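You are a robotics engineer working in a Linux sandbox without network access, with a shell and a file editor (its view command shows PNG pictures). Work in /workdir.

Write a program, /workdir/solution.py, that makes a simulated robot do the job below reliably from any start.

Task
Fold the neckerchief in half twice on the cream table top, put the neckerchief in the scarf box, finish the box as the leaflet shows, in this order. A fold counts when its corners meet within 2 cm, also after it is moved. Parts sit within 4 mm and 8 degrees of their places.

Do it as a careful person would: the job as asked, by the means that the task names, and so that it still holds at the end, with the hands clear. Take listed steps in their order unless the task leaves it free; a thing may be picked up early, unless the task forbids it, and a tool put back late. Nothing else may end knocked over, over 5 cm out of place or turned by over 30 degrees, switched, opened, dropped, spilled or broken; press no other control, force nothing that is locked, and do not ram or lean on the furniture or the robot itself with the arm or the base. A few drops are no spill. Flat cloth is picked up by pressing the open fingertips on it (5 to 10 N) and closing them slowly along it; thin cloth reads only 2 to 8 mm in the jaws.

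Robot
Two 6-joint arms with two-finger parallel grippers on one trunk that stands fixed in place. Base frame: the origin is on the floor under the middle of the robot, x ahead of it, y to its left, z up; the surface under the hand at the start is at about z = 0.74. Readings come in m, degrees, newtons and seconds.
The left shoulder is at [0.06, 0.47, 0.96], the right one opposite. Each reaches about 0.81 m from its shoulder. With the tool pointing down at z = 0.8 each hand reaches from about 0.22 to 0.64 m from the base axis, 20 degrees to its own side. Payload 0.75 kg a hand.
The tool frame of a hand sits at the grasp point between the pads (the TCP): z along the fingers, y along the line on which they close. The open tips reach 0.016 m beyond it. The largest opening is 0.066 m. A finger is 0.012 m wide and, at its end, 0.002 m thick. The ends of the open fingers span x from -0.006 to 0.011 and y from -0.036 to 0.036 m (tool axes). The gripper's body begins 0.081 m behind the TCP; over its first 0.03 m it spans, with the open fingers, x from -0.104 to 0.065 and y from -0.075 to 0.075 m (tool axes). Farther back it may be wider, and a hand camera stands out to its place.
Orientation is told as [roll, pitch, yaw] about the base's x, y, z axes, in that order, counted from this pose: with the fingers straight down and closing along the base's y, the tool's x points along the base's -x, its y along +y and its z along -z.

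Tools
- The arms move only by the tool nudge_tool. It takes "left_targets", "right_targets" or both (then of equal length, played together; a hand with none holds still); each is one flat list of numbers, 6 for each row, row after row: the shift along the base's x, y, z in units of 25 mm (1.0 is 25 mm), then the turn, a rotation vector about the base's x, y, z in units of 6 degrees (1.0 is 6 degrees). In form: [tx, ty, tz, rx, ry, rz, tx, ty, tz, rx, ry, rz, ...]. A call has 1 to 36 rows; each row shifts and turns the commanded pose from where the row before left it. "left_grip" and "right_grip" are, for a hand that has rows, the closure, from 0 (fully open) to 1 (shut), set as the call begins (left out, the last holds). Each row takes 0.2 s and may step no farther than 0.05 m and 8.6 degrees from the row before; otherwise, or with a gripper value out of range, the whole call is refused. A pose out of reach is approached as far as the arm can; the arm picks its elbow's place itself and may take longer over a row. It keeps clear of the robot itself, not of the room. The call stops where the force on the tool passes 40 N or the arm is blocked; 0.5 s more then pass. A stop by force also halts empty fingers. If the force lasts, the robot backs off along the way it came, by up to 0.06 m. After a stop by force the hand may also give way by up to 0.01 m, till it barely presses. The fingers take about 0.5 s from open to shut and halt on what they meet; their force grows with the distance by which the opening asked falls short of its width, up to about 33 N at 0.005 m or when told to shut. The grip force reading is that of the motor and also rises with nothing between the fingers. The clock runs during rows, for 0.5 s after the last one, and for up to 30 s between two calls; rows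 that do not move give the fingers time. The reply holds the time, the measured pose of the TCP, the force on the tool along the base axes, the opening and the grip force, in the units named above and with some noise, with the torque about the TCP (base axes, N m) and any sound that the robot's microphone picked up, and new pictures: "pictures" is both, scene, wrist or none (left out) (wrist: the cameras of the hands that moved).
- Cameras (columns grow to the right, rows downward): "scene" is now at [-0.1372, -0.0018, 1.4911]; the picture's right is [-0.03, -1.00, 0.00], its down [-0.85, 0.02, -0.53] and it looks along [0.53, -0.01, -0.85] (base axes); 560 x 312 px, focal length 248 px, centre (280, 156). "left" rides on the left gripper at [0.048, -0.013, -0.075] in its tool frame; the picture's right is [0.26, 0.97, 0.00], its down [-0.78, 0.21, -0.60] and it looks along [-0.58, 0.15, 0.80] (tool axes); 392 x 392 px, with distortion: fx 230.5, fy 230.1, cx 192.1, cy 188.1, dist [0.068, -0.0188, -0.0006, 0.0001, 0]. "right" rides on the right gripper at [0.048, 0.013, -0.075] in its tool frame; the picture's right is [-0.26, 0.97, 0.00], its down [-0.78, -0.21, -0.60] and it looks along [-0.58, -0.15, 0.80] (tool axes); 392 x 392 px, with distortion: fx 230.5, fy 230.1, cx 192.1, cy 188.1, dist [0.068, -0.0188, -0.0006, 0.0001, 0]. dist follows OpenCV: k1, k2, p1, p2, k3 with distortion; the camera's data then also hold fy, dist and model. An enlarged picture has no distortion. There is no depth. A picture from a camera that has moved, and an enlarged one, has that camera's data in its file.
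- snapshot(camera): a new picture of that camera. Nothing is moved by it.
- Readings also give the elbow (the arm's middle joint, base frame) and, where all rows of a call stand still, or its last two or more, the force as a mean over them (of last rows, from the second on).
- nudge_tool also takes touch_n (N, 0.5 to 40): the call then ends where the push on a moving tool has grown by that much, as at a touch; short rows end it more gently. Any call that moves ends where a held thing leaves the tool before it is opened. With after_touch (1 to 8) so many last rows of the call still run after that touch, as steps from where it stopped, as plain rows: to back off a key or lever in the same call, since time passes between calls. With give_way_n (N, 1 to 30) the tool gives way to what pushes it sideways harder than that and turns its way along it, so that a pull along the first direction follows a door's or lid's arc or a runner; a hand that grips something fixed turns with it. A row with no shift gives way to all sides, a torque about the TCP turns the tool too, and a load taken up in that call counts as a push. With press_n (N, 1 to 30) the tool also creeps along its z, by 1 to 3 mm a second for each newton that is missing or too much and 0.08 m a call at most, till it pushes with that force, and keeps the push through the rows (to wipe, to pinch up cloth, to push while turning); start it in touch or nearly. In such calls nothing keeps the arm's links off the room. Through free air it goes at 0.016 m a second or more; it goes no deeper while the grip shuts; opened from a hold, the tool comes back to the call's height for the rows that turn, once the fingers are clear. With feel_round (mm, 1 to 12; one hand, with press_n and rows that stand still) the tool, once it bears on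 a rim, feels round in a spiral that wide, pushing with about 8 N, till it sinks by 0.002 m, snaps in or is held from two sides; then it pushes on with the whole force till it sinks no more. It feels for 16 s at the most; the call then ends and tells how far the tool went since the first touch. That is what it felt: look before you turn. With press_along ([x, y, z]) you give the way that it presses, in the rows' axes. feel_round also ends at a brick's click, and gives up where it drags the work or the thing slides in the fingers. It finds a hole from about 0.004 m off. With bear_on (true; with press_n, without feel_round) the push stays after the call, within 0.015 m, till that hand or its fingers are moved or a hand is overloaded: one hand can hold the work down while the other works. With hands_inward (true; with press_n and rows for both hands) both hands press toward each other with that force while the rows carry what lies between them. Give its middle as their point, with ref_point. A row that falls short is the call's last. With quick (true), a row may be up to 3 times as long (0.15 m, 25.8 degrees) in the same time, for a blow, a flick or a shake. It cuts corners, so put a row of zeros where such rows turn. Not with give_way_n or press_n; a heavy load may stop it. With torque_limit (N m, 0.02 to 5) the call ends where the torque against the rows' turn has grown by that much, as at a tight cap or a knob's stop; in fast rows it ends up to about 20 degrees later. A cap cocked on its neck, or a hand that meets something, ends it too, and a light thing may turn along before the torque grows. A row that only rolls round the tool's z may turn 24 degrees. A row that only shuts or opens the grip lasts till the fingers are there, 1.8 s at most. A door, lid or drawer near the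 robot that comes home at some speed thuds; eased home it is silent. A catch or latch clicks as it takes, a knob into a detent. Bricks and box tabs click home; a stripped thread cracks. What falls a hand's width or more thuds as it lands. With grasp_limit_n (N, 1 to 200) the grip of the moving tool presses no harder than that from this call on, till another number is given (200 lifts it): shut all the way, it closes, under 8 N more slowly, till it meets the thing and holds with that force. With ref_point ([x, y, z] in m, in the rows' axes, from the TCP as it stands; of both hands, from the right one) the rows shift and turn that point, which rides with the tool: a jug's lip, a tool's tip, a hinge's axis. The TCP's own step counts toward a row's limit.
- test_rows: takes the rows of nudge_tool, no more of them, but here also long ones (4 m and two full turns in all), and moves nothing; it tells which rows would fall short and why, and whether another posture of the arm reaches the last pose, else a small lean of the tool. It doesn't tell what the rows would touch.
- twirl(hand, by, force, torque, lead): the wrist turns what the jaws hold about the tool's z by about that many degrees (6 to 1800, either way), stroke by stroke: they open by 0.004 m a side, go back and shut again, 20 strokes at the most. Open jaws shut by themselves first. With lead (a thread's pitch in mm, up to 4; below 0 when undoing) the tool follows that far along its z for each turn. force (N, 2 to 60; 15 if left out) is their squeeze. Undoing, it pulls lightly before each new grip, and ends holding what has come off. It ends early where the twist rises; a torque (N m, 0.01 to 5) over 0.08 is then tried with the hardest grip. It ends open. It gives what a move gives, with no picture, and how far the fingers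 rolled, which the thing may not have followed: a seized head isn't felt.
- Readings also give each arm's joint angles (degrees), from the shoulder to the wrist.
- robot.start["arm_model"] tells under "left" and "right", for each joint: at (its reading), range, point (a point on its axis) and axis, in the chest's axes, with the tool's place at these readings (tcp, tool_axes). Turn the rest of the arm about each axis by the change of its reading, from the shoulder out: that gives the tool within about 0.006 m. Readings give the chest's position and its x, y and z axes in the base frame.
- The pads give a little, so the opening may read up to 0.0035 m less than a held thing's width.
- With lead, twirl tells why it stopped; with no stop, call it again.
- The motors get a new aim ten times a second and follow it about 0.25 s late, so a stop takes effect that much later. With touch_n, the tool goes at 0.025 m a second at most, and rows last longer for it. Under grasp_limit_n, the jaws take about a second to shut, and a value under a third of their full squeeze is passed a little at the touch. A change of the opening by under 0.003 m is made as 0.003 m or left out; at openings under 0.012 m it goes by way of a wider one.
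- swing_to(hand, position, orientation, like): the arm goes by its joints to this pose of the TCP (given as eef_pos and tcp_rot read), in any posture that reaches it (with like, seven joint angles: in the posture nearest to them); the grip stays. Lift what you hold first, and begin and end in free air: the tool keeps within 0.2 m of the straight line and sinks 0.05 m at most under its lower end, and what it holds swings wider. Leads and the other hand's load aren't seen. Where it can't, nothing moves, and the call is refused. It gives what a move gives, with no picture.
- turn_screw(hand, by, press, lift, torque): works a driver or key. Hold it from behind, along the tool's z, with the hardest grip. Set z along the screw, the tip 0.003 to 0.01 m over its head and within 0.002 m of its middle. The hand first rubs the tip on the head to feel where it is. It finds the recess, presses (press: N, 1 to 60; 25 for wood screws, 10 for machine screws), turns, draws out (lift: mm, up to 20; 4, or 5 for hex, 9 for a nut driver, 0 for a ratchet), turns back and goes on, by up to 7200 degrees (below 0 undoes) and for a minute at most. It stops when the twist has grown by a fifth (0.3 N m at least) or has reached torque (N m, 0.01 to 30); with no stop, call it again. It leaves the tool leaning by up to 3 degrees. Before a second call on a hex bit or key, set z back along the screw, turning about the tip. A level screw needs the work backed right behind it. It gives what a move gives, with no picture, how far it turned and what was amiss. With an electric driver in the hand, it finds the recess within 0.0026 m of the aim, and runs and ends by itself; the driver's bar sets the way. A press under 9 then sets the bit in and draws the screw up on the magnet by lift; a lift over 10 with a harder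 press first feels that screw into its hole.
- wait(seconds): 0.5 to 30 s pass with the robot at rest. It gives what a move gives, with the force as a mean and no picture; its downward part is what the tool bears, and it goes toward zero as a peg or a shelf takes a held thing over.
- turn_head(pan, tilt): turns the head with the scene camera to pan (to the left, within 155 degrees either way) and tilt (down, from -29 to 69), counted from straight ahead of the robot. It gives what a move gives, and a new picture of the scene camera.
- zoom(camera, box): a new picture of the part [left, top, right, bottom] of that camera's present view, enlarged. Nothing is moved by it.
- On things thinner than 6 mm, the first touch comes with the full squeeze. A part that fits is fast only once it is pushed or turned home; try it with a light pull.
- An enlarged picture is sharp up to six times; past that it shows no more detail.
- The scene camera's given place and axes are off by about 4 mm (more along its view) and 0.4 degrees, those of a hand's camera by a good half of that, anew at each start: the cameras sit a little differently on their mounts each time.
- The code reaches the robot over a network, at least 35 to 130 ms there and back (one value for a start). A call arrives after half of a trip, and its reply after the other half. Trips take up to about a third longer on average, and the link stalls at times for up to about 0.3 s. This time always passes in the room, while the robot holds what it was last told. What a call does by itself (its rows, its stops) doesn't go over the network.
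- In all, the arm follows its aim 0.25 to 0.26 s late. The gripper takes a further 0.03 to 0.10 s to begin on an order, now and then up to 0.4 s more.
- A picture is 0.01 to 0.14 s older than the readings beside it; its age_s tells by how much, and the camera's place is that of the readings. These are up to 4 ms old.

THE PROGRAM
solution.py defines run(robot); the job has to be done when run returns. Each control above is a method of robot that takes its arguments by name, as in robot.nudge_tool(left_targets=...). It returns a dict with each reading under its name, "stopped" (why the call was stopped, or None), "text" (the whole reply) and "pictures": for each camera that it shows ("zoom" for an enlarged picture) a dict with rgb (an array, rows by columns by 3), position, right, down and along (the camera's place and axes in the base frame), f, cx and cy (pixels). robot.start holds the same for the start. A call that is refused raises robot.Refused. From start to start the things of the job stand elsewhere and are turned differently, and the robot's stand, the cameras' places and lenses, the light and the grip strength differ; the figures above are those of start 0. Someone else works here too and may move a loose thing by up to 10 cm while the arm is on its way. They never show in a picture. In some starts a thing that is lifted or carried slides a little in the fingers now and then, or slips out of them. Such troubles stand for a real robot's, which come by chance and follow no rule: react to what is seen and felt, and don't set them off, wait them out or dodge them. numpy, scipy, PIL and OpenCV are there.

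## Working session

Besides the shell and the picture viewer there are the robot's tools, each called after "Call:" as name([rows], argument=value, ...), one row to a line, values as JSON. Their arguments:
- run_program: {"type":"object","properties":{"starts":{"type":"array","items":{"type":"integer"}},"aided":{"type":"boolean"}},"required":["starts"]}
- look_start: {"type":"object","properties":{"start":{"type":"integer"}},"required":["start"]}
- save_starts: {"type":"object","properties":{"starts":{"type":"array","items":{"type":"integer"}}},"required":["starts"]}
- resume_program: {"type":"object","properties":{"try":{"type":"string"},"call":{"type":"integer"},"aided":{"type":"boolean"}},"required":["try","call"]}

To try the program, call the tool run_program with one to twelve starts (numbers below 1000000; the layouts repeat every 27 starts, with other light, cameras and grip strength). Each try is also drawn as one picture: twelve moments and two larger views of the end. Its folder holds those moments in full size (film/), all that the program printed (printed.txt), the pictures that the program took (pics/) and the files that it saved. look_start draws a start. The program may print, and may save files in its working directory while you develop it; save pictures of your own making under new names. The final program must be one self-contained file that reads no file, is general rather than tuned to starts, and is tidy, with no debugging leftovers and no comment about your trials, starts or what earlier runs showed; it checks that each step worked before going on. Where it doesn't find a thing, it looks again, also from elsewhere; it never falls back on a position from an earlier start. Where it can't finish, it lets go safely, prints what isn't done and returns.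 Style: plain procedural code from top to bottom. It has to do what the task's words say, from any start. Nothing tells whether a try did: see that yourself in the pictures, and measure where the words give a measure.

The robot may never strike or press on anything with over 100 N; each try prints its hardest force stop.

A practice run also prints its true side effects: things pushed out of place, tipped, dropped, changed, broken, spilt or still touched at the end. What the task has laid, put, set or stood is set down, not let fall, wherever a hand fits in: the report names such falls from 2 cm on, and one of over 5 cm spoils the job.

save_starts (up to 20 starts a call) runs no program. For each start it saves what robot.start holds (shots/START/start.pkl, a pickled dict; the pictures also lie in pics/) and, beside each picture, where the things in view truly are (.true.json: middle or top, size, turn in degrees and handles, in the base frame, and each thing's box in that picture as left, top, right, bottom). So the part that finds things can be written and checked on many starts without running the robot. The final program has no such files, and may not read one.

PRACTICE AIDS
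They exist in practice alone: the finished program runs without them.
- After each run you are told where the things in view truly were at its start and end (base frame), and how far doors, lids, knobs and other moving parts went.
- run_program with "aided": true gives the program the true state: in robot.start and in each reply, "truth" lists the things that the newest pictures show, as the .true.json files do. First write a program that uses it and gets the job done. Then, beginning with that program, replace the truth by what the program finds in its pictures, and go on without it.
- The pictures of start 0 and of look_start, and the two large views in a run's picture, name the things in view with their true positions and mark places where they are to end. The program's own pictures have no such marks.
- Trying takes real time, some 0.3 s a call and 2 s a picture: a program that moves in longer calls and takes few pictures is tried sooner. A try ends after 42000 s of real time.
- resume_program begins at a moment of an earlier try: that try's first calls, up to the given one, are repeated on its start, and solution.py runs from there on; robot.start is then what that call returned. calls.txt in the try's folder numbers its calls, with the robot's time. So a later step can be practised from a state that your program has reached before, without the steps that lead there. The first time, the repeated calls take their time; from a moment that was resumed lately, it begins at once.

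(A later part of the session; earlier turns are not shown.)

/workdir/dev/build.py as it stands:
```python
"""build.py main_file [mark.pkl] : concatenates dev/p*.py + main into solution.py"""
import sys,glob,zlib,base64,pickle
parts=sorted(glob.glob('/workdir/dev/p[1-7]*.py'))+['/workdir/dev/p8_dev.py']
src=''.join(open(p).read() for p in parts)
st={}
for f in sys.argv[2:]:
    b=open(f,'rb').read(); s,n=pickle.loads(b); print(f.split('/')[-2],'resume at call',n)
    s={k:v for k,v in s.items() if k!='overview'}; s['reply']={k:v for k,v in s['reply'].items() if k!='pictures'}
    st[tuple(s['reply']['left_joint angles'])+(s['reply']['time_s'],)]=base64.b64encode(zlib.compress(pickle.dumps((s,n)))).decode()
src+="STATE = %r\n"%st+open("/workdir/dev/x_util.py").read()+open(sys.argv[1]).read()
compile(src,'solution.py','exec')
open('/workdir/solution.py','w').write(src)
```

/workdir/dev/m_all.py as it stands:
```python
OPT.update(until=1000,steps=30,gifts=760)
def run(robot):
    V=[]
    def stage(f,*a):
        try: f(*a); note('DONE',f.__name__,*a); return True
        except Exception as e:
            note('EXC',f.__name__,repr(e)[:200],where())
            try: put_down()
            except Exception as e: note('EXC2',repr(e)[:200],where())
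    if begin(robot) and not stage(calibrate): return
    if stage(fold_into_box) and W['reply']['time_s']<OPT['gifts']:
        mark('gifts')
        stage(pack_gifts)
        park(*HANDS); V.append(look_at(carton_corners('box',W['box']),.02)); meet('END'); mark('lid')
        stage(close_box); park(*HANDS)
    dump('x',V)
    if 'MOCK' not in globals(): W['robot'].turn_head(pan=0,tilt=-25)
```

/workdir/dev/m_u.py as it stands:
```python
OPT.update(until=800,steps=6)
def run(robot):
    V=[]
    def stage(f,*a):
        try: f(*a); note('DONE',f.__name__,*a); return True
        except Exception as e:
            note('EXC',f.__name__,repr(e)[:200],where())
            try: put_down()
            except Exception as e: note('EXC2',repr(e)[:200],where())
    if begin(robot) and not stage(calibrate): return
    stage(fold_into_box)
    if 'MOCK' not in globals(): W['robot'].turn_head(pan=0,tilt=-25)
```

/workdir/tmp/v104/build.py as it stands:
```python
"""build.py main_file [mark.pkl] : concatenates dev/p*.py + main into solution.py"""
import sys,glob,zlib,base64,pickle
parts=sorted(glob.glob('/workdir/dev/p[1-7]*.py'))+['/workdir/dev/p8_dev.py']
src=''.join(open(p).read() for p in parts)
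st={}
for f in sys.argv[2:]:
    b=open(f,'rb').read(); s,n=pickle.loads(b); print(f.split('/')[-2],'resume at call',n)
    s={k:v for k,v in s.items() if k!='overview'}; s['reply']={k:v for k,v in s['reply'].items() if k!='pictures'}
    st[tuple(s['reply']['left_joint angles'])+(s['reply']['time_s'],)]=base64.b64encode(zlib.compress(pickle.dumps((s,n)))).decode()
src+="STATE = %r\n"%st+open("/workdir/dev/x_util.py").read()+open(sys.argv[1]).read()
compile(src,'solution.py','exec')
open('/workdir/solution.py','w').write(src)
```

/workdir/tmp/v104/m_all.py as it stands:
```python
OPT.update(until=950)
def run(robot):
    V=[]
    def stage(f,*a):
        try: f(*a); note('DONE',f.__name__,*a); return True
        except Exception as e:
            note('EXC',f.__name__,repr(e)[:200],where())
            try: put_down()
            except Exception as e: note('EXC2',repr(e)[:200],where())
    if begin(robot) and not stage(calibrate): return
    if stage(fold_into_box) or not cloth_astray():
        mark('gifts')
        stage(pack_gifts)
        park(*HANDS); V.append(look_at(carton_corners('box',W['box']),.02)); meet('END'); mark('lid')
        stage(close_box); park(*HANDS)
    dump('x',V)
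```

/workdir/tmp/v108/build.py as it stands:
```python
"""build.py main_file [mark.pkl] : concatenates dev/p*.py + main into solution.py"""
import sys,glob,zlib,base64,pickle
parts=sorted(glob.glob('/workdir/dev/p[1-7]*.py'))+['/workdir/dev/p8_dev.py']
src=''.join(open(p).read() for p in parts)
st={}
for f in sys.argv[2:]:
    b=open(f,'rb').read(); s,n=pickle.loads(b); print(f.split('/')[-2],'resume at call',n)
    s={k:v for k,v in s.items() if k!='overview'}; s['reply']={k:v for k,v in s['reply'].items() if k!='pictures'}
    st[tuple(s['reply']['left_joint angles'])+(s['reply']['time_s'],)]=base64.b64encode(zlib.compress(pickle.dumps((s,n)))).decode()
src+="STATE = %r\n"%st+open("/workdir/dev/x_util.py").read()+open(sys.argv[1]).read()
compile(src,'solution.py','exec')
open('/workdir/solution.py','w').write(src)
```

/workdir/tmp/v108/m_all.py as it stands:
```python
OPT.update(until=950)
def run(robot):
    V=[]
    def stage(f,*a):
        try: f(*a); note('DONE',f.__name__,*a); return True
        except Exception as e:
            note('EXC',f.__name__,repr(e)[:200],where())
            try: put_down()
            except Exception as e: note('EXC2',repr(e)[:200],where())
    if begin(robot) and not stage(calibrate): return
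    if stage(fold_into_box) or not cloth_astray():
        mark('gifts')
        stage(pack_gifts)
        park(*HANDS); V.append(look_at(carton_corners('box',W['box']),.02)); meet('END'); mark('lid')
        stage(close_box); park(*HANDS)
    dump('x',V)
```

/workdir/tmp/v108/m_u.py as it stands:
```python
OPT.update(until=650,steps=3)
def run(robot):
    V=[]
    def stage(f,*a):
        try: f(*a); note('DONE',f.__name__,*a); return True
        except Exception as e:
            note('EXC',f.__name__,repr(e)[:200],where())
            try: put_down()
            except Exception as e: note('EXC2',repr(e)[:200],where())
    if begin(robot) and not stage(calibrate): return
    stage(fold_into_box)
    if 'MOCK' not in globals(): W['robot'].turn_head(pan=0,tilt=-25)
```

```bash
cd /workdir; cat dev/p1_core.py
```

```text
"""Folds the neckerchief twice, packs it and five small gifts into the scarf box, and puts the lid on.

All lengths are in metres in the base frame and all angles in degrees, joint angles (radians) apart.
"""
import cv2
import numpy as np
from scipy.ndimage import map_coordinates
from scipy.optimize import least_squares
from scipy.spatial import ConvexHull
from scipy.spatial.transform import Rotation

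HANDS = ("left", "right")
SIDE = {"left": 1, "right": -1}
OTHER = {"left": "right", "right": "left"}
JOINTS = [0, 1, 3, 4, 5, 6]                 # the third of the seven readings is no joint
UP = np.array([0.0, 0.0, 1.0])
FINGERS_DOWN = np.diag([-1.0, 1.0, -1.0])
TIP = 0.016                                 # fingertips beyond the TCP
JAWS = 0.066                                # widest opening

W = {}                                      # the robot, its last reply and all that has been measured


class Trouble(Exception):
    """A step that cannot be finished."""


# ---------------------------------------------------------------- geometry

def unit(v):
    v = np.asarray(v, float)
    return v / max(np.linalg.norm(v), 1e-12)


def dist(a, b):
    return float(np.linalg.norm(np.asarray(a, float) - np.asarray(b, float)))


def wrap(angle, period=360.0):
    return (angle + period / 2) % period - period / 2


def heading(angle):
    return np.array([np.cos(np.radians(angle)), np.sin(np.radians(angle))])


def bearing(v):
    return float(np.degrees(np.arctan2(v[1], v[0])))


def turn(rotvec):
    return cv2.Rodrigues(np.asarray(rotvec, float))[0]


def turn_of(matrix):
    return Rotation.from_matrix(matrix).as_rotvec()


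def frame(position, rotation=None):
    T = np.eye(4)
    T[:3, 3] = position
    if rotation is not None:
        T[:3, :3] = rotation
    return T


def apply(T, points):
    return np.asarray(points, float) @ T[:3, :3].T + T[:3, 3]


def shifted(T, by):
    return frame(T[:3, 3] + by, T[:3, :3])


def above(xy, height):
    """The point that lies `height` over the table at xy."""
    return np.array([xy[0], xy[1], W["table"] + height])


def flat_frame(place, height=0.0):
    """The frame of a thing that lies level at place = (x, y, yaw)."""
    return frame(above(place, height), turn(UP * np.radians(place[2])))


def tool_pose(point, yaw, lean=0.0, toward=None, depth=TIP):
    """The TCP pose that has the point `depth` along the fingers at `point`.

    The jaws close across the direction `yaw`; the fingers lean by `lean` toward the direction `toward`.
    """
    axis = np.append(heading((yaw if toward is None else toward) - 90), 0)
    R = turn(axis * np.radians(lean)) @ turn(UP * np.radians(yaw)) @ FINGERS_DOWN
    return frame(np.asarray(point, float) - depth * R[:, 2], R)


def between(A, B, t):
    R = turn(t * turn_of(B[:3, :3] @ A[:3, :3].T)) @ A[:3, :3]
    return frame(A[:3, 3] * (1 - t) + B[:3, 3] * t, R)


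def gap(A, B):
    """The distance and the angle between two poses."""
    return dist(A[:3, 3], B[:3, 3]), float(np.degrees(np.linalg.norm(turn_of(B[:3, :3] @ A[:3, :3].T))))


# ---------------------------------------------------------------- the arms

def load_arms(start):
    chest = np.array(start["chest position"])
    for hand in HANDS:
        model = start["arm_model"][hand]
        W[hand] = {
            "at": np.radians(model["at"])[JOINTS],
            "range": np.radians(model["range"])[JOINTS],
            "axes": np.array([unit(model["axis"][j]) for j in JOINTS]),
            "points": np.array(model["point"])[JOINTS] + chest,
            "tool": frame(model["tcp"] + chest, Rotation.from_matrix(np.array(model["tool_axes"]).T).as_matrix()),
            "offsets": np.zeros(6),         # true joint angles minus their readings
            "base": np.eye(4),              # true place of the whole arm, from its given one
            "mount": np.eye(4),             # true place of the hand's camera, from its given one
        }


def chain(hand, q):
    """The tool pose at the joint angles q, with each joint's axis and a point on it."""
    arm, T, axes, points = W[hand], np.eye(4), [], []
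    for axis, point, angle in zip(arm["axes"], arm["points"], q - arm["at"]):
        axes.append(T[:3, :3] @ axis)
        points.append(apply(T, point))
        R = turn(axis * angle)
        T = T @ frame(point - R @ point, R)
    return T @ arm["tool"], np.array(axes), np.array(points)


def shoulder(hand):
    return W[hand]["points"][1]


def outward(hand, point):
    """The direction from the hand's shoulder to a point."""
    return bearing(np.asarray(point)[:2] - shoulder(hand)[:2])


def solve_arm(hand, goal, seed=None, margin=3.0):
    """True joint angles, elbow up, that give the pose; None if the arm cannot take it."""
    goal = np.linalg.inv(W[hand]["base"]) @ goal
    if seed is None:
        waist = np.radians(outward(hand, goal[:3, 3] - 0.2 * goal[:3, 2])) * W[hand]["axes"][0][2]
        q = np.array([waist, 0.3, 1.4, 0.0, 1.2, 0.0])
        T, axes, _ = chain(hand, q)
        x = turn(np.cross(goal[:3, 2], T[:3, 2])) @ goal[:3, 0]
        q[5] = np.arctan2(np.cross(T[:3, 0], x) @ axes[5], T[:3, 0] @ x)
    else:
        q = np.array(seed)
    for _ in range(40):
        T, axes, points = chain(hand, q)
        error = np.r_[goal[:3, 3] - T[:3, 3], 0.2 * turn_of(goal[:3, :3] @ T[:3, :3].T)]
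        if np.linalg.norm(error) < 2e-5:
            break
        J = np.vstack([np.cross(axes, T[:3, 3] - points).T, 0.2 * axes.T])
        step = np.linalg.solve(J.T @ J + 1e-5 * np.eye(6), J.T @ error)
        q += step * min(1.0, 0.3 / np.abs(step).max())
    else:
        return None
    if seed is None:
        q[5] = wrap(q[5], 2 * np.pi)
    low, high = W[hand]["range"].T
    room = np.radians(margin)
    if (q < low + room).any() or (q > high - room).any():
        return None
    if q[2] < np.radians(20) + room or q[2] > np.radians(155):
        return None                         # stretched or folded up
    if margin >= 0 and (q[4] < np.radians(12) or abs(q[3]) > np.radians(100)):
        return None                         # close to a wrist flip
    return q


def reaches(hand, *poses, margin=3.0):
    """Whether the arm can pass through these poses, one after the other."""
    q = None
    for T in poses:
        q = solve_arm(hand, T, q, margin)
        if q is None:
            return False
    return True


def read_joints(hand, reply=None):
    return np.radians((reply or W["reply"])[hand + "_joint angles"])[JOINTS]


def read_pose(hand, reply=None):
    reply = reply or W["reply"]
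    R = Rotation.from_euler("xyz", reply[hand + "_tcp_rot"], degrees=True).as_matrix()
    return frame(reply[hand + "_eef_pos"], R @ FINGERS_DOWN)


def correction(hand, q, errors):
    """What takes a pose as read at the joint readings q to the true one."""
    return errors["base"] @ chain(hand, q + errors["offsets"])[0] @ np.linalg.inv(chain(hand, q)[0])


def pose(hand):
    """The true pose of the TCP."""
    return correction(hand, read_joints(hand), W[hand]) @ read_pose(hand)


def tips(hand):
    return apply(pose(hand), [0, 0, TIP])


def yaw_of(hand):
    """The yaw that the hand has once its lean is taken out, within half a turn of the way from its shoulder."""
    R = pose(hand)[:3, :3]
    R = turn(unit(np.cross(R[:, 2], -UP)) * np.arccos(np.clip(-R[2, 2], -1, 1))) @ R
    out = outward(hand, tips(hand))
    return out + wrap(bearing(-R[:, 0]) - out)


def opening(hand):
    return W["reply"][hand + "_grip_width"]


# ---------------------------------------------------------------- moving

def nudge(rows, grips=None, **options):
    """One call of nudge_tool. rows: for each hand (n, 6) steps in metres and radians; grips: openings."""
    scale = np.array([1 / 0.025] * 3 + [np.degrees(1) / 6] * 3)
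    for hand, steps in rows.items():
        options[hand + "_targets"] = (np.asarray(steps, float) * scale).ravel().tolist()
    for hand, width in (grips or {}).items():
        options[hand + "_grip"] = float(np.clip(1 - width / JAWS, 0, 1))
    W["reply"] = W["robot"].nudge_tool(**options)
    return W["reply"]


def still(hands, count=1, grips=None, **options):
    return nudge({hand: np.zeros((count, 6)) for hand in hands}, grips, **options)


def play(postures, rest=0, grips=None, **options):
    """Takes the arms through true joint angles, one set a row, and then rests for some rows."""
    rows = {}
    for hand, path in postures.items():
        poses = [chain(hand, q - W[hand]["offsets"])[0] for q in path]
        poses.insert(0, chain(hand, read_joints(hand))[0])
        poses[0][:3, 3] = read_pose(hand)[:3, 3]
        rows[hand] = [np.r_[B[:3, 3] - A[:3, 3], turn_of(B[:3, :3] @ A[:3, :3].T)] for A, B in zip(poses, poses[1:])]
        rows[hand] += [np.zeros(6)] * rest
    count = len(next(iter(rows.values())))
    calls = -(-count // 36)
    for k, part in enumerate(np.array_split(np.arange(count), calls)):
        chosen = {key: value for key, value in options.items() if key != "pictures" or k == calls - 1}
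        reply = nudge({hand: [steps[i] for i in part] for hand, steps in rows.items()}, grips, **chosen)
        if reply["stopped"]:
            break
    return reply


def posture(hand):
    return read_joints(hand) + W[hand]["offsets"]


def glide(paths, step=0.03, swivel=7.0, **options):
    """Moves each hand along straight lines through its list of poses; the hands keep time."""
    now = {hand: pose(hand) for hand in paths}
    postures = {hand: [posture(hand)] for hand in paths}
    for goals in zip(*paths.values()):
        gaps = [gap(now[hand], goal) for hand, goal in zip(paths, goals)]
        count = int(np.ceil(max(max(d / step, a / swivel, 0.01) for d, a in gaps)))
        for hand, goal in zip(paths, goals):
            for i in range(1, count + 1):
                q = solve_arm(hand, between(now[hand], goal, i / count), postures[hand][-1], margin=-3.0)
                if q is None:
                    raise Trouble(f"the {hand} arm cannot follow its path")
                postures[hand].append(q)
            now[hand] = goal
    return play({hand: path[1:] for hand, path in postures.items()}, **options)


def swing(goals, step=0.04, **options):
    """Moves the hands by their joints to these poses, never lower on the way than at the lower end."""
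    ends = {}
    for hand, goal in goals.items():
        ends[hand] = solve_arm(hand, goal, margin=0.0)
        if ends[hand] is None:
            raise Trouble(f"the {hand} arm cannot reach {np.round(goal[:3, 3], 2)}")
    t = np.linspace(0, 1, 25)[:, None]
    count = 1
    for hand, end in ends.items():
        poses = [chain(hand, q)[0] for q in posture(hand) * (1 - t) + end * t]
        pace = max(max(d / step, a / 7.5) for d, a in map(gap, poses, poses[1:]))
        count = max(count, int(np.ceil(pace * 24)))
    postures = {}
    for hand, end in ends.items():
        t = np.linspace(0, 1, count + 1)[1:, None]
        floor = min(pose(hand)[2, 3], goals[hand][2, 3])
        postures[hand] = []
        for q in posture(hand) * (1 - t) + end * t:
            T = W[hand]["base"] @ chain(hand, q)[0]
            raised = solve_arm(hand, shifted(T, UP * (floor - T[2, 3])), q, -3.0) if T[2, 3] < floor else None
            postures[hand].append(q if raised is None else raised)
    return play(postures, **options)


def settle(goals, within=0.002, tries=3, **options):
    """Corrects what sag and friction have left between the hands and their goals."""
    for _ in range(tries):
        off = [hand for hand in goals if gap(pose(hand), goals[hand])[0] > within]
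        if not off:
            break
        glide({hand: [goals[hand]] for hand in off}, step=0.01, rest=1, **options)


def rest_pose(hand):
    return tool_pose(shoulder(hand) + [0.24, 0.2 * SIDE[hand], 0.06], 0)


def park(*hands, **options):
    """Takes the hands up and out to the sides, where they hide nothing from the head camera."""
    hands = [hand for hand in hands if gap(pose(hand), rest_pose(hand))[0] > 0.03]
    low = {hand: [shifted(pose(hand), UP * (W["table"] + 0.13 - tips(hand)[2]))]
           for hand in hands if tips(hand)[2] < W["table"] + 0.11}
    low = {hand: path for hand, path in low.items() if reaches(hand, pose(hand), *path, margin=-3.0)}
    if low:
        glide(low)
    if hands:
        swing({hand: rest_pose(hand) for hand in hands}, **options)


# ---------------------------------------------------------------- the cameras

def given_frame(picture):
    axes = np.stack([picture["right"], picture["down"], picture["along"]], 1)
    return frame(picture["position"], Rotation.from_matrix(axes).as_matrix())


def view_of(picture, camera):
    """A picture together with the true place of its camera."""
    view = {"rgb": picture["rgb"], "camera": camera, "given": given_frame(picture), "dist": picture.get("dist"),
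            "f": np.array([picture["f"], picture.get("fy", picture["f"])]),
            "centre": np.array([picture["cx"], picture["cy"]])}
    if camera != "scene":
        view["q"] = read_joints(camera)
        view["tool"] = pose(camera)
        view["opening"] = opening(camera)
    view["T"] = camera_frame(view, W[camera])
    return view


def camera_frame(view, errors):
    T = view["given"] @ errors["mount"]
    return T if view["camera"] == "scene" else correction(view["camera"], view["q"], errors) @ T


def distort(view, xy):
    if view["dist"] is None:
        return xy
    k1, k2, p1, p2, k3 = view["dist"]
    x, y = xy[..., 0], xy[..., 1]
    r = np.minimum(x * x + y * y, 2.5)
    gain = 1 + k1 * r + k2 * r ** 2 + k3 * r ** 3
    return np.stack([x * gain + 2 * p1 * x * y + p2 * (r + 2 * x * x),
                     y * gain + p1 * (r + 2 * y * y) + 2 * p2 * x * y], -1)


def project(view, points, T=None):
    """Pixel coordinates of points; the middle of the first pixel is (0.5, 0.5)."""
    T = view["T"] if T is None else T
    local = (np.asarray(points, float) - T[:3, 3]) @ T[:3, :3]
    return distort(view, local[..., :2] / np.maximum(local[..., 2:], 1e-3)) * view["f"] + view["centre"]


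def rays(view, pixels):
    seen = (np.asarray(pixels, float) - view["centre"]) / view["f"]
    xy = seen.copy()
    for _ in range(6):
        xy += seen - distort(view, xy)
    return np.concatenate([xy, np.ones_like(xy[..., :1])], -1) @ view["T"][:3, :3].T


def on_level(view, pixels, height):
    """Where the rays through these pixels pass at `height` over the table."""
    way, eye = rays(view, pixels), view["T"][:3, 3]
    return eye + way * ((W["table"] + height - eye[2]) / np.minimum(way[..., 2:], -1e-3))


def sample(image, pixels):
    return map_coordinates(image, [pixels[..., 1] - 0.5, pixels[..., 0] - 0.5], order=1, mode="nearest")


def in_picture(view, pixels, border=1):
    rows, columns = view["rgb"].shape[:2]
    return ((pixels > border) & (pixels < np.array([columns, rows]) - border)).all(-1)


def look():
    W["overview"] = view_of(W["robot"].snapshot(camera="scene")["pictures"]["scene"], "scene")
    return W["overview"]


def look_at(points, border=0.02):
    """An enlarged picture from the head camera that shows these points and a border round them."""
    wide = W["overview"]
    points = np.atleast_2d(points)
    pixels = project(wide, np.vstack([points + d for d in np.vstack([np.eye(3), -np.eye(3)]) * border]))
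    size = np.array(wide["rgb"].shape[1::-1])
    half = size / 2 * np.clip((np.ptp(pixels, axis=0) / size).max(), 1 / 6, 0.9)
    middle = np.clip((pixels.min(0) + pixels.max(0)) / 2, half, size - half)
    box = np.round(np.r_[middle - half, middle + half]).astype(int).tolist()
    return view_of(W["robot"].zoom(camera="scene", box=box)["pictures"]["zoom"], "scene")


def hand_view(hand):
    """The picture that came with the last reply, or a new one."""
    pictures = W["reply"]["pictures"]
    return view_of((pictures if hand in pictures else W["robot"].snapshot(camera=hand)["pictures"])[hand], hand)


def plan_of(view, low, high, height, cell):
    """The picture redrawn from above at `height` over the table: rows go with x, columns with y."""
    x, y = np.meshgrid(np.arange(low[0], high[0], cell), np.arange(low[1], high[1], cell), indexing="ij")
    pixels = project(view, np.stack([x, y, np.full_like(x, W["table"] + height)], -1))
    where = (pixels - 0.5).astype(np.float32)
    return cv2.remap(view["rgb"], where[..., 0], where[..., 1], cv2.INTER_LINEAR), in_picture(view, pixels)


def learn_tint(view):
    """Notes the colour of the cream table top in this camera: colours are told relative to it."""
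    rgb, seen = plan_of(view, (0.25, -0.6), (0.7, 0.6), 0.0, 0.005)
    colours = rgb[seen].astype(float)
    light = colours[:, 1] > 0.7 * np.percentile(colours[:, 1], 90)
    W[view["camera"]]["tint"] = np.median(colours[light], 0)


def colour(view, rgb=None, blur=0.8):
    """Redness, blueness and lightness (logarithms; the table top has zero of each)."""
    rgb = cv2.GaussianBlur((view["rgb"] if rgb is None else rgb).astype(np.float32), (0, 0), blur)
    tint = W[view["camera"]]["tint"]
    r, g, b = np.moveaxis(np.log(rgb / tint + 0.04), -1, 0) - np.log(1.04)
    return r - g, b - g, np.maximum(np.maximum(r, g), b)


def navy(view, rgb=None):
    red, blue, light = colour(view, rgb)
    return (blue - red > 0.4) & (red < 0.05) & (blue > 0.25) & (light < -0.1)
```

```bash
cd /workdir; python3 dev/build.py dev/m_u.py runs/105_start15/mark_226_look.pkl | tail -2; timeout 500 python3 dev/mock.py runs/105_start15/mark_226_look.pkl | tail -12; tail -20 tmp/mock/log.txt | cut -c1-200
```

```text
105_start15 resume at call 226
MOCK 275 right rows 10 q [ 44.  39. 112. 147.  24. -66.] step [ 1. 14. 37. 49. 17. 54.]
MOCK 278 right rows 21 q [42. 57. 46. 84. 18. -1.] step [ 0.  7. 16. 29.  6. 31.]
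MOCK 281 right rows 10 q [ 44.  39. 112. 147.  24. -66.] step [ 1. 14. 37. 47. 17. 52.]
MOCK 284 right rows 21 q [42. 57. 46. 84. 18. -1.] step [ 0.  7. 16. 29.  6. 31.]
MOCK 287 right rows 10 q [ 44.  39. 112. 147.  24. -66.] step [ 1. 14. 37. 51. 16. 56.]
MOCK 290 right rows 21 q [42. 57. 46. 84. 18. -1.] step [ 0.  7. 16. 29.  6. 31.]
MOCK 293 right rows 10 q [ 44.  39. 112. 147.  24. -66.] step [ 1. 14. 37. 49. 17. 54.]
EXC fold_into_box Trouble('the neckerchief is not folded and in the box') fold_into_box<stage

372 #279 bar [array([-0.,  0.,  0.]), array([-0., -0., -0.])] [0.0032, 0.0032]
372 #280 bar [array([-0.,  0., -0.]), array([-0., -0., -0.])] [0.0032, 0.0032]
372 #282 quick rows 10 took 0.00 cpu 0.02
372 #282 bar [array([0., 0., 0.]), array([-0., -0., -0.])] [0.0032, 0.0032]
372 #284 HEMS none
372 #285 bar [array([-0.,  0.,  0.]), array([-0., -0., -0.])] [0.0032, 0.0032]
372 #286 bar [array([-0.,  0., -0.]), array([-0., -0., -0.])] [0.0032, 0.0032]
372 #288 quick rows 10 took 0.00 cpu 0.02
372 #288 bar [array([0., 0., 0.]), array([-0., -0., -0.])] [0.0032, 0.0032]
372 #290 HEMS none
372 #291 bar [array([-0.,  0.,  0.]), array([-0., -0., -0.])] [0.0032, 0.0032]
372 #292 bar [array([-0.,  0., -0.]), array([-0., -0., -0.])] [0.0032, 0.0032]
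372 #294 quick rows 10 took 0.00 cpu 0.02
372 #294 bar [array([0., 0., 0.]), array([-0., -0., -0.])] [0.0032, 0.0032]
372 #296 HEMS none
372 #309 NODES 2 21
372 #310 ONCE [ 5.682 -2.629 18.856]
372 #310 ONCE [ 8.859  4.287 12.233]
372 #310 middle [ 0.    -0.529  4.176]
372 #310 EXC fold_into_box Trouble('the neckerchief is not folded and in the box') fold_into_box<stage
```

```bash
cd /workdir; cat dev/p4_gifts.py
```

```text
# ---------------------------------------------------------------- room for the hands

PLATE = [-0.325, 0.0, 0.0, 0.5, 1.0, 0.11]  # blocks: x, y, yaw, half length, half width, height


def carton_blocks(name):
    length, width, _ = SHAPES[name][0]
    if name == "box":
        return np.array([[*W["box"], length, width, BOX_HIGH]])
    return np.array([[*W["lid"], length, width, LID_HIGH], [*W["lid"], 0.04, 0.07, 0.052]])


def box_parts():
    """The box's four walls and the insert with the pockets."""
    length, width, _ = SHAPES["box"][0]
    parts = [(x, 0, 0.002, width, BOX_HIGH) for x in (-length, length)] + [(0, y, length, 0.002, BOX_HIGH) for y in (-width, width)]
    parts += [(POCKET_ROW, 0, 0.029, width, POCKET_TOP - 0.003)]
    return np.array([[*apply(flat_frame(W["box"]), [x, y, 0])[:2], W["box"][2], *rest] for x, y, *rest in parts])


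def blocks_but(*skipped):
    """All that stands in the way, but for the named things."""
    blocks = [[PLATE]] + [carton_blocks(name) for name in SHAPES if name not in skipped]
    blocks += [[[*xy, 0, 0.017, 0.017, 0.035]] for name, xy in W["gifts"].items() if name not in skipped]
    blocks += [[[*xy, 0, 0.01, 0.01, W["cloth high"]]] for xy in W["cloth"] if "cloth" not in skipped]
    return np.vstack(blocks)


def clearance(points, blocks):
    """The least distance from the points to the blocks; below zero inside one."""
    d = np.asarray(points)[:, None] - np.c_[blocks[:, :2], W["table"] + blocks[:, 5]]
    c, s = heading(blocks[:, 2])
    out = np.stack([abs(d[..., 0] * c + d[..., 1] * s) - blocks[:, 3],
                    abs(d[..., 1] * c - d[..., 0] * s) - blocks[:, 4], d[..., 2]], -1)
    return float((np.linalg.norm(np.maximum(out, 0), axis=-1) + np.minimum(out.max(-1), 0)).min())


def gripper_points(T, width):
    fingers = [[x, side * (width / 2 + 0.002 + 0.3 * back), TIP - back] for back in (0, 0.012, 0.025, 0.045, 0.07)
               for side in (-1, 1) for x in (-0.006 - 0.1 * back, 0.008 + 0.1 * back)]
    body = [[x, y, -0.081] for x, y in ((0.02, -0.075), (0.02, 0.075), (-0.02, -0.075), (-0.02, 0.075),
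                                        (0.06, -0.02), (0.06, 0.02), (0.03, 0.0))]
    return apply(T, fingers + body + [[-0.104, -0.03, -0.105], [-0.104, 0.03, -0.105]])


def touch_down(hand, force=3.0, **options):
    return still([hand], 4, press_n=force, press_along=[0, 0, -1], **options)


def lift(hands, by, **options):
    return glide({hand: [shifted(pose(hand), UP * by)] for hand in hands}, step=0.015, **options)


def back_off(hand, by):
    """Draws the fingers back along their own line."""
    glide({hand: [shifted(pose(hand), -by * pose(hand)[:3, 2])]}, step=0.015)


def sink(hand, goal, stalls):
    """Lowers the hand in short steps straight over its goal, till it is there or has stalled so many times in a row.

    Steps that never go back up keep the joints' friction, and with it the hand's place, steady.
    """
    lags = []
    for _ in range(45):
        if pose(hand)[2, 3] < goal[2, 3] or len(lags) == stalls:
            break
        aim = between(pose(hand), goal, 0.6)
        aim[2, 3] = pose(hand)[2, 3] - 0.003
        glide({hand: [aim]}, rest=1)
        lag = pose(hand)[2, 3] - aim[2, 3]
        lags = lags + [lag] if lag > 0.0017 else []
        note("  sink", (pose(hand) - goal)[:3, 3] * 1000, W["reply"][hand + "_ft_force"])
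    if lags:
        nudge({hand: [[0, 0, sum(lags), 0, 0, 0]]})


def release(hand, by=0.016):
    still([hand], 3, {hand: min(opening(hand) + by, JAWS)})
    back_off(hand, 0.06)


def set_down(hand, goal):
    """Lowers what the hand holds till it stands, with the tool at about this pose, and lets go."""
    for room in (0.02, 0.012, 0.005):
        if pose(hand)[2, 3] > goal[2, 3] + room + 0.002:
            glide({hand: [shifted(goal, UP * room)]}, step=0.008, rest=1)
    sink(hand, shifted(goal, -0.006 * UP), 2)
    note("set down", (pose(hand) - goal)[:3, 3] * 1000)
    release(hand)


def unload():
    """Sets down, straight under the hands, a gift or the lid that they still hold."""
    for hand in HANDS:
        if opening(hand) > 0.015 and W["reply"][hand + "_gripper_force"] > 5:
            sink(hand, shifted(pose(hand), UP * (W["table"] + 0.008 - tips(hand)[2])), 3)
            release(hand)


def over_all(hand, goal, **options):
    """Takes the empty hand to a pose by a way that passes over everything on the table."""
    for T in (pose(hand), goal):
        short = W["table"] + 0.11 - apply(T, [0, 0, TIP])[2]
        high = shifted(T, UP * short)
        if short > 0.01 and reaches(hand, high):
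            swing({hand: high}, step=0.035)
    swing({hand: goal}, step=0.03, **options)


# ---------------------------------------------------------------- the gifts

GIFT_SQUEEZE = 15


def grip_pose(gift, grip):
    """The tool's pose on a gift; grip: the yaw from the gift's own, the lean, and the height over the gift's foot."""
    yaw, lean, height = grip
    point = apply(flat_frame(gift["place"], gift["height"]), [0.003 * gift["lying"], 0, height + 0.00014 * abs(lean)])
    return tool_pose(point, gift["place"][2] + yaw, lean, depth=TIP - 0.003)


def grip_width(gift, grip):
    return gift["size"][0 if round(grip[0] / 90) % 2 else 1]


def pose_cost(hand, T, width, blocks, room):
    """How awkward a pose over the table is; None if the hand cannot take it and come to it along its fingers."""
    q, points = solve_arm(hand, T), gripper_points(T, width)
    if q is None or points[:, 2].min() < W["table"] or not reaches(hand, shifted(T, -0.06 * T[:3, 2])) or not reaches(hand, shifted(T, UP * 0.04)):
        return None
    return 0.4 * abs(q[5]) + 300 * max(room - clearance(points, blocks), 0)


def plan_grip(hand, gift, turns, leans, heights):
    """The best grip among these turns, leans and heights, with its cost; the grip is None if there is none."""
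    place, best = gift["place"], (None, np.inf)
    blocks = np.vstack([blocks_but(gift["name"], "box", *["cloth"] * (gift["height"] > 0)), box_parts()])
    for yaw in turns:
        for height in heights:
            for lean in leans:
                grip = yaw, lean if abs(wrap(place[2] + yaw - outward(hand, place))) < 90 else -lean, height
                cost = pose_cost(hand, grip_pose(gift, grip), grip_width(gift, grip) + 0.02, blocks, 0.006)
                if cost is not None:
                    best = min(best, (grip, cost + lean / 20 + abs(wrap(yaw, 90)) / 10 + 20 * (height - heights[0])), key=lambda choice: choice[1])
                    break
    return best


def any_grip(hand, gift):
    return plan_grip(hand, gift, range(0, 360, 15), range(0, 61, 6), (0.01, 0.017) if gift["height"] else (0.01,))


def holds(hand, width):
    return width - 0.005 < opening(hand) < width + 0.003


def take_gift(hand, gift, grip):
    """Looks at the gift from close by and grips it. Gives the gift's frame in the tool's, or None."""
    size, place, width = gift["size"], gift["place"], grip_width(gift, grip)
    T = grip_pose(gift, grip)
    over_all(hand, shifted(T, -0.06 * T[:3, 2]), grips={hand: JAWS}, rest=2, pictures="wrist")
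    view = hand_view(hand)
    fits = [fit_gift(view, size, place[:2], pixels, gift["height"]) for _, xy, pixels in gift_patches(view, gift["name"])[:3]
            if dist(xy, place[:2]) < 0.02 + 2 * gift["height"]]
    seen, miss = min(fits, key=lambda fit: fit[1], default=(place, np.inf))
    turned = wrap(seen[2] - place[2], 90 if abs(size[0] - size[1]) < 0.002 else 180)
    note("close", gift["name"], (seen - place) * [1000, 1000, 0], turned, miss)
    if miss > (2.5 if gift["height"] else 1.4):
        return None
    place = np.r_[seen[:2], place[2] + turned]
    if abs(turned) > 20 or dist(place[:2], gift["place"][:2]) > 0.015:
        W["seen close"] = {**gift, "place": place}
        return None
    T = grip_pose({**gift, "place": place}, grip)
    near = shifted(T, -0.03 * T[:3, 2])
    glide({hand: [near]}, step=0.015, rest=1, grips={hand: width + 0.02 + 0.0004 * abs(wrap(grip[0], 90))})
    settle({hand: near})
    glide({hand: [T]}, step=0.01, rest=1)
    if gap(pose(hand), T)[0] < 0.009:
        settle({hand: T}, 0.0015)
    note("at grip", (pose(hand) - T)[:3, 3] * 1000)
    still([hand], 5, {hand: 0}, grasp_limit_n=GIFT_SQUEEZE)
    note("gripped", opening(hand), W["reply"][hand + "_gripper_force"], (pose(hand) - T)[:3, 3] * 1000)
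    if opening(hand) < min(size) - 0.006:
        release(hand, width + 0.02)
        return None
    if holds(hand, width):                  # the jaws have turned it square to themselves, and centred it
        place[2] += wrap(grip[0], 90)
    held = np.linalg.inv(pose(hand)) @ flat_frame(place, gift["height"])
    held[1, 3] = 0.0
    return held


def low_path(hand, gift, held, now, goal):
    """Poses that carry a gift level from the frame `now` to just over its goal (x, y, yaw), no higher than need be."""
    size, blocks = gift["size"], blocks_but(gift["name"])
    start = np.r_[now[:2, 3], bearing(now[:, 0])]
    roll = [wrap(bearing(np.cross((flat_frame(place) @ np.linalg.inv(held))[:3, 1], UP)) - outward(hand, place))
            for place in (start, goal)]
    spin = roll[1] - roll[0] + outward(hand, goal) - outward(hand, start)
    count = int(max(dist(start[:2], goal[:2]) / 0.02, abs(spin) / 7)) + 2
    places = np.linspace(start, [goal[0], goal[1], start[2] + spin], count)
    heights = []
    for place in places:
        points = np.vstack([apply(flat_frame(place), block(*size[:2], 0, 0.01)),
                            gripper_points(flat_frame(place) @ np.linalg.inv(held), size[0])])
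        height = 0.014
        while height < 0.12 and clearance(points + UP * height, blocks) < 0.014:
            height += 0.005
        heights.append(height)
    heights = [max(height - 0.012 * max(abs(i - k) - 1, 0) for k, height in enumerate(heights)) for i in range(count)]
    return [flat_frame(place, height) @ np.linalg.inv(held) for place, height in zip(places, heights)]


def carry_gift(hand, gift, held, goal):
    """Carries the gift to just over its goal; False if it has left the fingers."""
    path = low_path(hand, gift, held, pose(hand) @ held, goal)
    for poses in (path[:1], path[1:]):
        glide({hand: poses}, step=0.021, rest=1)
        if opening(hand) < min(gift["size"]) - 0.006:
            return False
        settle({hand: poses[-1]}, 0.005, 1)
    if gap(pose(hand), path[-1])[0] > 0.02:
        raise Trouble(f"the way of the {gift['name']} is blocked")
    return True


def righting(T, gift, spin):
    """Poses from the grip T on that lift a lying gift, turn its top up and hold it where it then stands."""
    middle, across = above(gift["place"], gift["size"][2] / 2), np.append(heading(gift["place"][2] + 90), 0)
    steps = [(0, 0.034), *((t, 0.034) for t in np.linspace(0.2, 1, 5)), (1, gift["size"][0] / 2)]
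    return [frame(above(middle, height), turn(UP * np.radians(spin * t)) @ turn(-across * np.pi / 2 * t)) @ shifted(T, -middle)
            for t, height in steps]


def plan_righting(gift):
    """(hand, grip, spin) by which a lying gift can be stood on its foot where it is; None if there is none."""
    blocks = blocks_but(gift["name"])
    for spin in (0, 35, -35, 70, -70):
        for hand in HANDS[::-1]:
            for grip in ((0, -39, 0.009), (180, 51, 0.009), (0, -33, 0.009), (180, 57, 0.009)):
                T = grip_pose(gift, grip)
                path = [shifted(T, -0.06 * T[:3, 2]), T, *righting(T, gift, spin)]
                path.append(shifted(path[-1], -0.06 * path[-1][:3, 2]))
                if reaches(hand, *path) and min(clearance(gripper_points(T, gift["size"][1] + 0.02), blocks) for T in path) > 0.015:
                    return hand, grip, spin
    return None


def stand_up(gift, hand, grip, spin):
    held = take_gift(hand, gift, grip)
    if held is not None:
        T = pose(hand) @ held
        *path, goal = righting(pose(hand), {**gift, "place": np.r_[T[:2, 3], bearing(T[:, 0])]}, spin)
        glide({hand: path}, step=0.012, rest=1)
        if opening(hand) > min(gift["size"]) - 0.006:
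            set_down(hand, goal)


def free_spot(hand, gift, grip, price, suits):
    """The place on bare table, clear of all else, to which the hand can carry the gift at the lowest price(xy)."""
    blocks, y = blocks_but(gift["name"]), table_middle()
    spots = [(price(xy), xy) for xy in np.mgrid[0.26 + ahead():0.63:0.02, y - 0.6:y + 0.61:0.02].reshape(2, -1).T
             if 0.24 < dist(xy, shoulder(hand)[:2]) < 0.68]
    spots = [(cost + 60 * max(0.06 - room, 0), xy) for cost, xy in spots if cost < np.inf
             for room in [clearance([above(xy, 0.0)], blocks)] if room > 0.035]
    now = flat_frame(gift["place"] + [0, 0, wrap(grip[0], 90)], gift["height"])
    held = np.linalg.inv(grip_pose(gift, grip)) @ now
    choices = []
    for cost, xy in sorted(spots, key=lambda spot: spot[0])[:40]:
        for yaw in range(0, 360, 45):
            awkward = pose_cost(hand, flat_frame([*xy, yaw]) @ np.linalg.inv(held), max(gift["size"]) + 0.016, blocks, 0.015)
            if awkward is not None:
                choices.append((cost + awkward, (*xy, yaw)))
    for _, goal in sorted(choices)[:120]:
        if suits({**gift, "place": np.array(goal), "height": 0.0}) and reaches(hand, *low_path(hand, gift, held, now, goal), margin=1.0):
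            return np.array(goal)
    return None


def move_gift(hand, gift, price, suits=bool):
    """Moves a gift to a free spot of the table; False if there is no way to."""
    grip = any_grip(hand, gift)[0]
    goal = None if grip is None else free_spot(hand, gift, grip, price, suits)
    note("move", hand, gift["name"], gift["place"], grip, goal)
    if goal is None:
        return False
    held = take_gift(hand, gift, grip)
    if held is not None and carry_gift(hand, gift, held, goal):
        set_down(hand, flat_frame(goal) @ np.linalg.inv(held))
    return True


def locate_gift(name):
    """A gift that the last survey has found, from closer by; None if it is not there."""
    xy, close = W["gifts"].get(name), W.pop("seen close", None)
    if xy is not None and close is not None and close["name"] == name and dist(close["place"][:2], xy) < 0.025:
        return close
    return None if xy is None else gift_in(look_at([above(xy, 0.015)], 0.04), name, xy, 0.035)


def search_gift(name):
    """Looks with the hands' cameras for a gift that the head camera does not show."""
    for hand, xy in (("right", W["box"][:2] + [0.12, 0.0]), ("right", W["box"][:2] + [-0.05, 0.1]), ("left", W["lid"][:2] + [0.1, 0.0]),
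                     ("left", (0.45, cloth_middle()))):
        poses = (aimed_pose(hand, above(xy, 0.0), outward(hand, xy), lean, 0.34) for lean in (15, 30, 0, 45))
        T = next((T for T in poses if reaches(hand, T)), None)
        if T is not None:
            swing({hand: T}, rest=2, pictures="wrist", grips={hand: JAWS})
            gift = gift_in(hand_view(hand), name, xy, 0.3)
            park(hand)
            if gift is not None:
                return gift
    return None


def in_cloth_zone(xy, margin=0.0):
    """Whether the cloth passes here as it is spread, folded and drawn into the box."""
    x, y = xy[0] - margin, xy[1]
    return (x < 0.74 and abs(y - cloth_middle()) < 0.29 + margin) or (x < W["box"][0] + 0.25 and W["box"][1] - 0.05 - margin < y < cloth_middle())


def clear_the_table():
    """Moves the gifts that stand where the cloth is to be spread to one side."""
    stays = []
    for attempt in range(14):
        survey()
        inside = [name for name, xy in W["gifts"].items() if in_cloth_zone(xy) and stays.count(name) < 2]
        if not inside:
            return
        name = min(inside, key=lambda name: (stays.count(name), W["gifts"][name][0]))
        gift = locate_gift(name)
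        hands = [] if gift is None else sorted(HANDS, key=lambda hand: any_grip(hand, gift)[1] + 1.5 * (hand == "left"))
        if not any(move_gift(hand, gift, lambda xy: np.inf if in_cloth_zone(xy, 0.03) else
                             3 * dist(xy, gift["place"][:2]) + 20 * max(dist(xy, shoulder(hand)[:2]) - 0.53, 0)) for hand in hands):
            stays.append(name)


def pocket_place(name):
    return np.r_[apply(flat_frame(W["box"]), [POCKET_ROW, GIFTS[name][3], 0])[:2], W["box"][2] + 90]


def push_home(hand, held, goal, rim, home):
    """Sets what the hand holds over its seat, whose rim and floor are at these heights, and pushes it in."""
    def height():
        return (pose(hand) @ held)[2, 3] - W["table"]

    def seat(height):
        return flat_frame(goal, height) @ np.linalg.inv(held)

    def off(tag):  # DEV
        T = np.linalg.inv(flat_frame(goal)) @ pose(hand) @ held  # DEV
        note(tag, T[:3, 3] * 1000, np.degrees(turn_of(T[:3, :3])), W["reply"][hand + "_ft_force"], opening(hand))  # DEV
    for room in (0.022, 0.015, 0.009):
        glide({hand: [seat(min(rim + room, height() - 0.002))]}, step=0.008, rest=1)
    off("over")
    sink(hand, seat(home - 0.003), 3)
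    off("sunk")
    if abs(height() - rim) < 0.003:
        still([hand], 5, press_n=8, feel_round=4)
        off("felt")
        sink(hand, seat(home - 0.003), 3)
        off("sunk")
    return height() < home + 0.006


def seat_gift(gift, grip):
    """Takes the gift with upright fingers and pushes it into its pocket; puts it back if it won't go in."""
    hand, name = "right", gift["name"]
    held = take_gift(hand, gift, grip)
    if held is not None and not holds(hand, grip_width(gift, grip)):
        release(hand)
    elif held is not None:
        goal = np.r_[pocket_place(name)[:2], W["box"][2] + (90 if name == "scent bottle" else 0) - grip[0]]
        if carry_gift(hand, gift, held, goal) and push_home(hand, held, goal, POCKET_TOP, POCKET_FLOOR):
            release(hand, 0.008)
        elif opening(hand) > min(gift["size"]) - 0.006 and carry_gift(hand, gift, held, gift["place"]):
            set_down(hand, flat_frame(gift["place"]) @ np.linalg.inv(held))


def press_down(name):
    """Pushes with shut fingertips on a gift that stands too high in its pocket."""
    top = GIFTS[name][0][2] + POCKET_FLOOR + 0.009 * (name == "scent bottle")
    goal = tool_pose(above(pocket_place(name), top), W["box"][2])
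    over_all("right", shifted(goal, UP * 0.05), grips={"right": 0.004})
    for room in (0.033, 0.024, 0.016):
        glide({"right": [shifted(goal, UP * room)]}, step=0.01, rest=1)
    sink("right", shifted(goal, -0.003 * UP), 3)
    note("pressed down", name, (pose("right") - goal)[:3, 3] * 1000)
    back_off("right", 0.06)


def off_seat(view, name):
    """How far from down in its pocket the head camera shows a gift; one that stands too high seems to lie farther off."""
    length, width, high = GIFTS[name][0]
    pocket, sunk, least = pocket_place(name), POCKET_TOP - 0.002, np.inf
    for _, xy, pixels in gift_patches(view, name)[:2]:
        if dist(xy, pocket[:2]) < 0.04:
            place, miss = fit_gift(view, (length, width, high + POCKET_FLOOR - sunk), xy, pixels, sunk)
            note("seated?", name, (place - pocket) * [1000, 1000, 1], miss)
            least = min(least, dist(place[:2], pocket[:2]) + 0.003 * (miss > 1.3))
    return least


def forward_gift(name):
    """Takes a gift one step nearer to its pocket: onto its foot, to where the right hand reaches it upright, or in."""
    def near(x, y, weight):
        return lambda xy: weight * dist(xy, (x + ahead(), y))
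    survey()
    gift = locate_gift(name) or search_gift(name)
    if gift is None:
        return
    if gift["height"] == 0 and gift["lying"]:
        way = plan_righting(gift)
        note("righting", name, way)
        if way is not None:
            return stand_up(gift, *way)
    elif gift["height"] == 0:
        turns = (0, 90, 180, 270) if gift["size"][0] == gift["size"][1] else (0, 180) if name == "scent bottle" else (90, 270)
        grip, cost = plan_grip("right", gift, turns, [0], [0.017])
        note("pack", name, gift["place"], grip, cost)
        if cost < 2.0:
            return seat_gift(gift, grip)
    costs = {hand: any_grip(hand, gift)[1] for hand in HANDS}
    for hand in HANDS[::-1] if costs["right"] < max(3.0, costs["left"]) else HANDS:
        if gift["lying"] and move_gift(hand, gift, near(0.36, W["box"][1] + 0.3, 5), plan_righting):
            return
        if move_gift(hand, gift, near(0.42, W["box"][1] + 0.22, 5) if hand == "right" else near(0.33, -0.02, 15)):
            return


def pack_gifts():
    """Puts the gifts into their pockets in the leaflet's order, till all of them are seen there."""
    steps = {name: [] for name in GIFTS}
    for attempt in range(60):
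        try:
            park(*HANDS)
            box = locate_carton("box")[0]
            W["box"] = W["box"] if box is None else box
            view = look_at([above(pocket_place(name), 0.025) for name in GIFTS], 0.035)
            offs = {name: off_seat(view, name) for name in GIFTS}
            loose = [name for name in GIFTS if offs[name] > 0.003]
            name = next((name for name in loose if len(steps[name]) < 11), None)
            if name is None:
                break
            wedged = offs[name] < 0.012 and steps[name][-2:] != [press_down] * 2
            steps[name].append(press_down if wedged else forward_gift)
            note("GIFT", name, steps[name][-1].__name__)
            steps[name][-1](name)
        except (Trouble, W["robot"].Refused) as trouble:
            note("TROUBLE", trouble, where())
            unload()
    if loose:
        raise Trouble("not in its pocket: " + ", ".join(loose))
```

```bash
cd /workdir; python3 dev/build.py dev/m_all.py; mkdir -p tmp/v111; cp dev/*.py tmp/v111/
```

```text
(no output)
```

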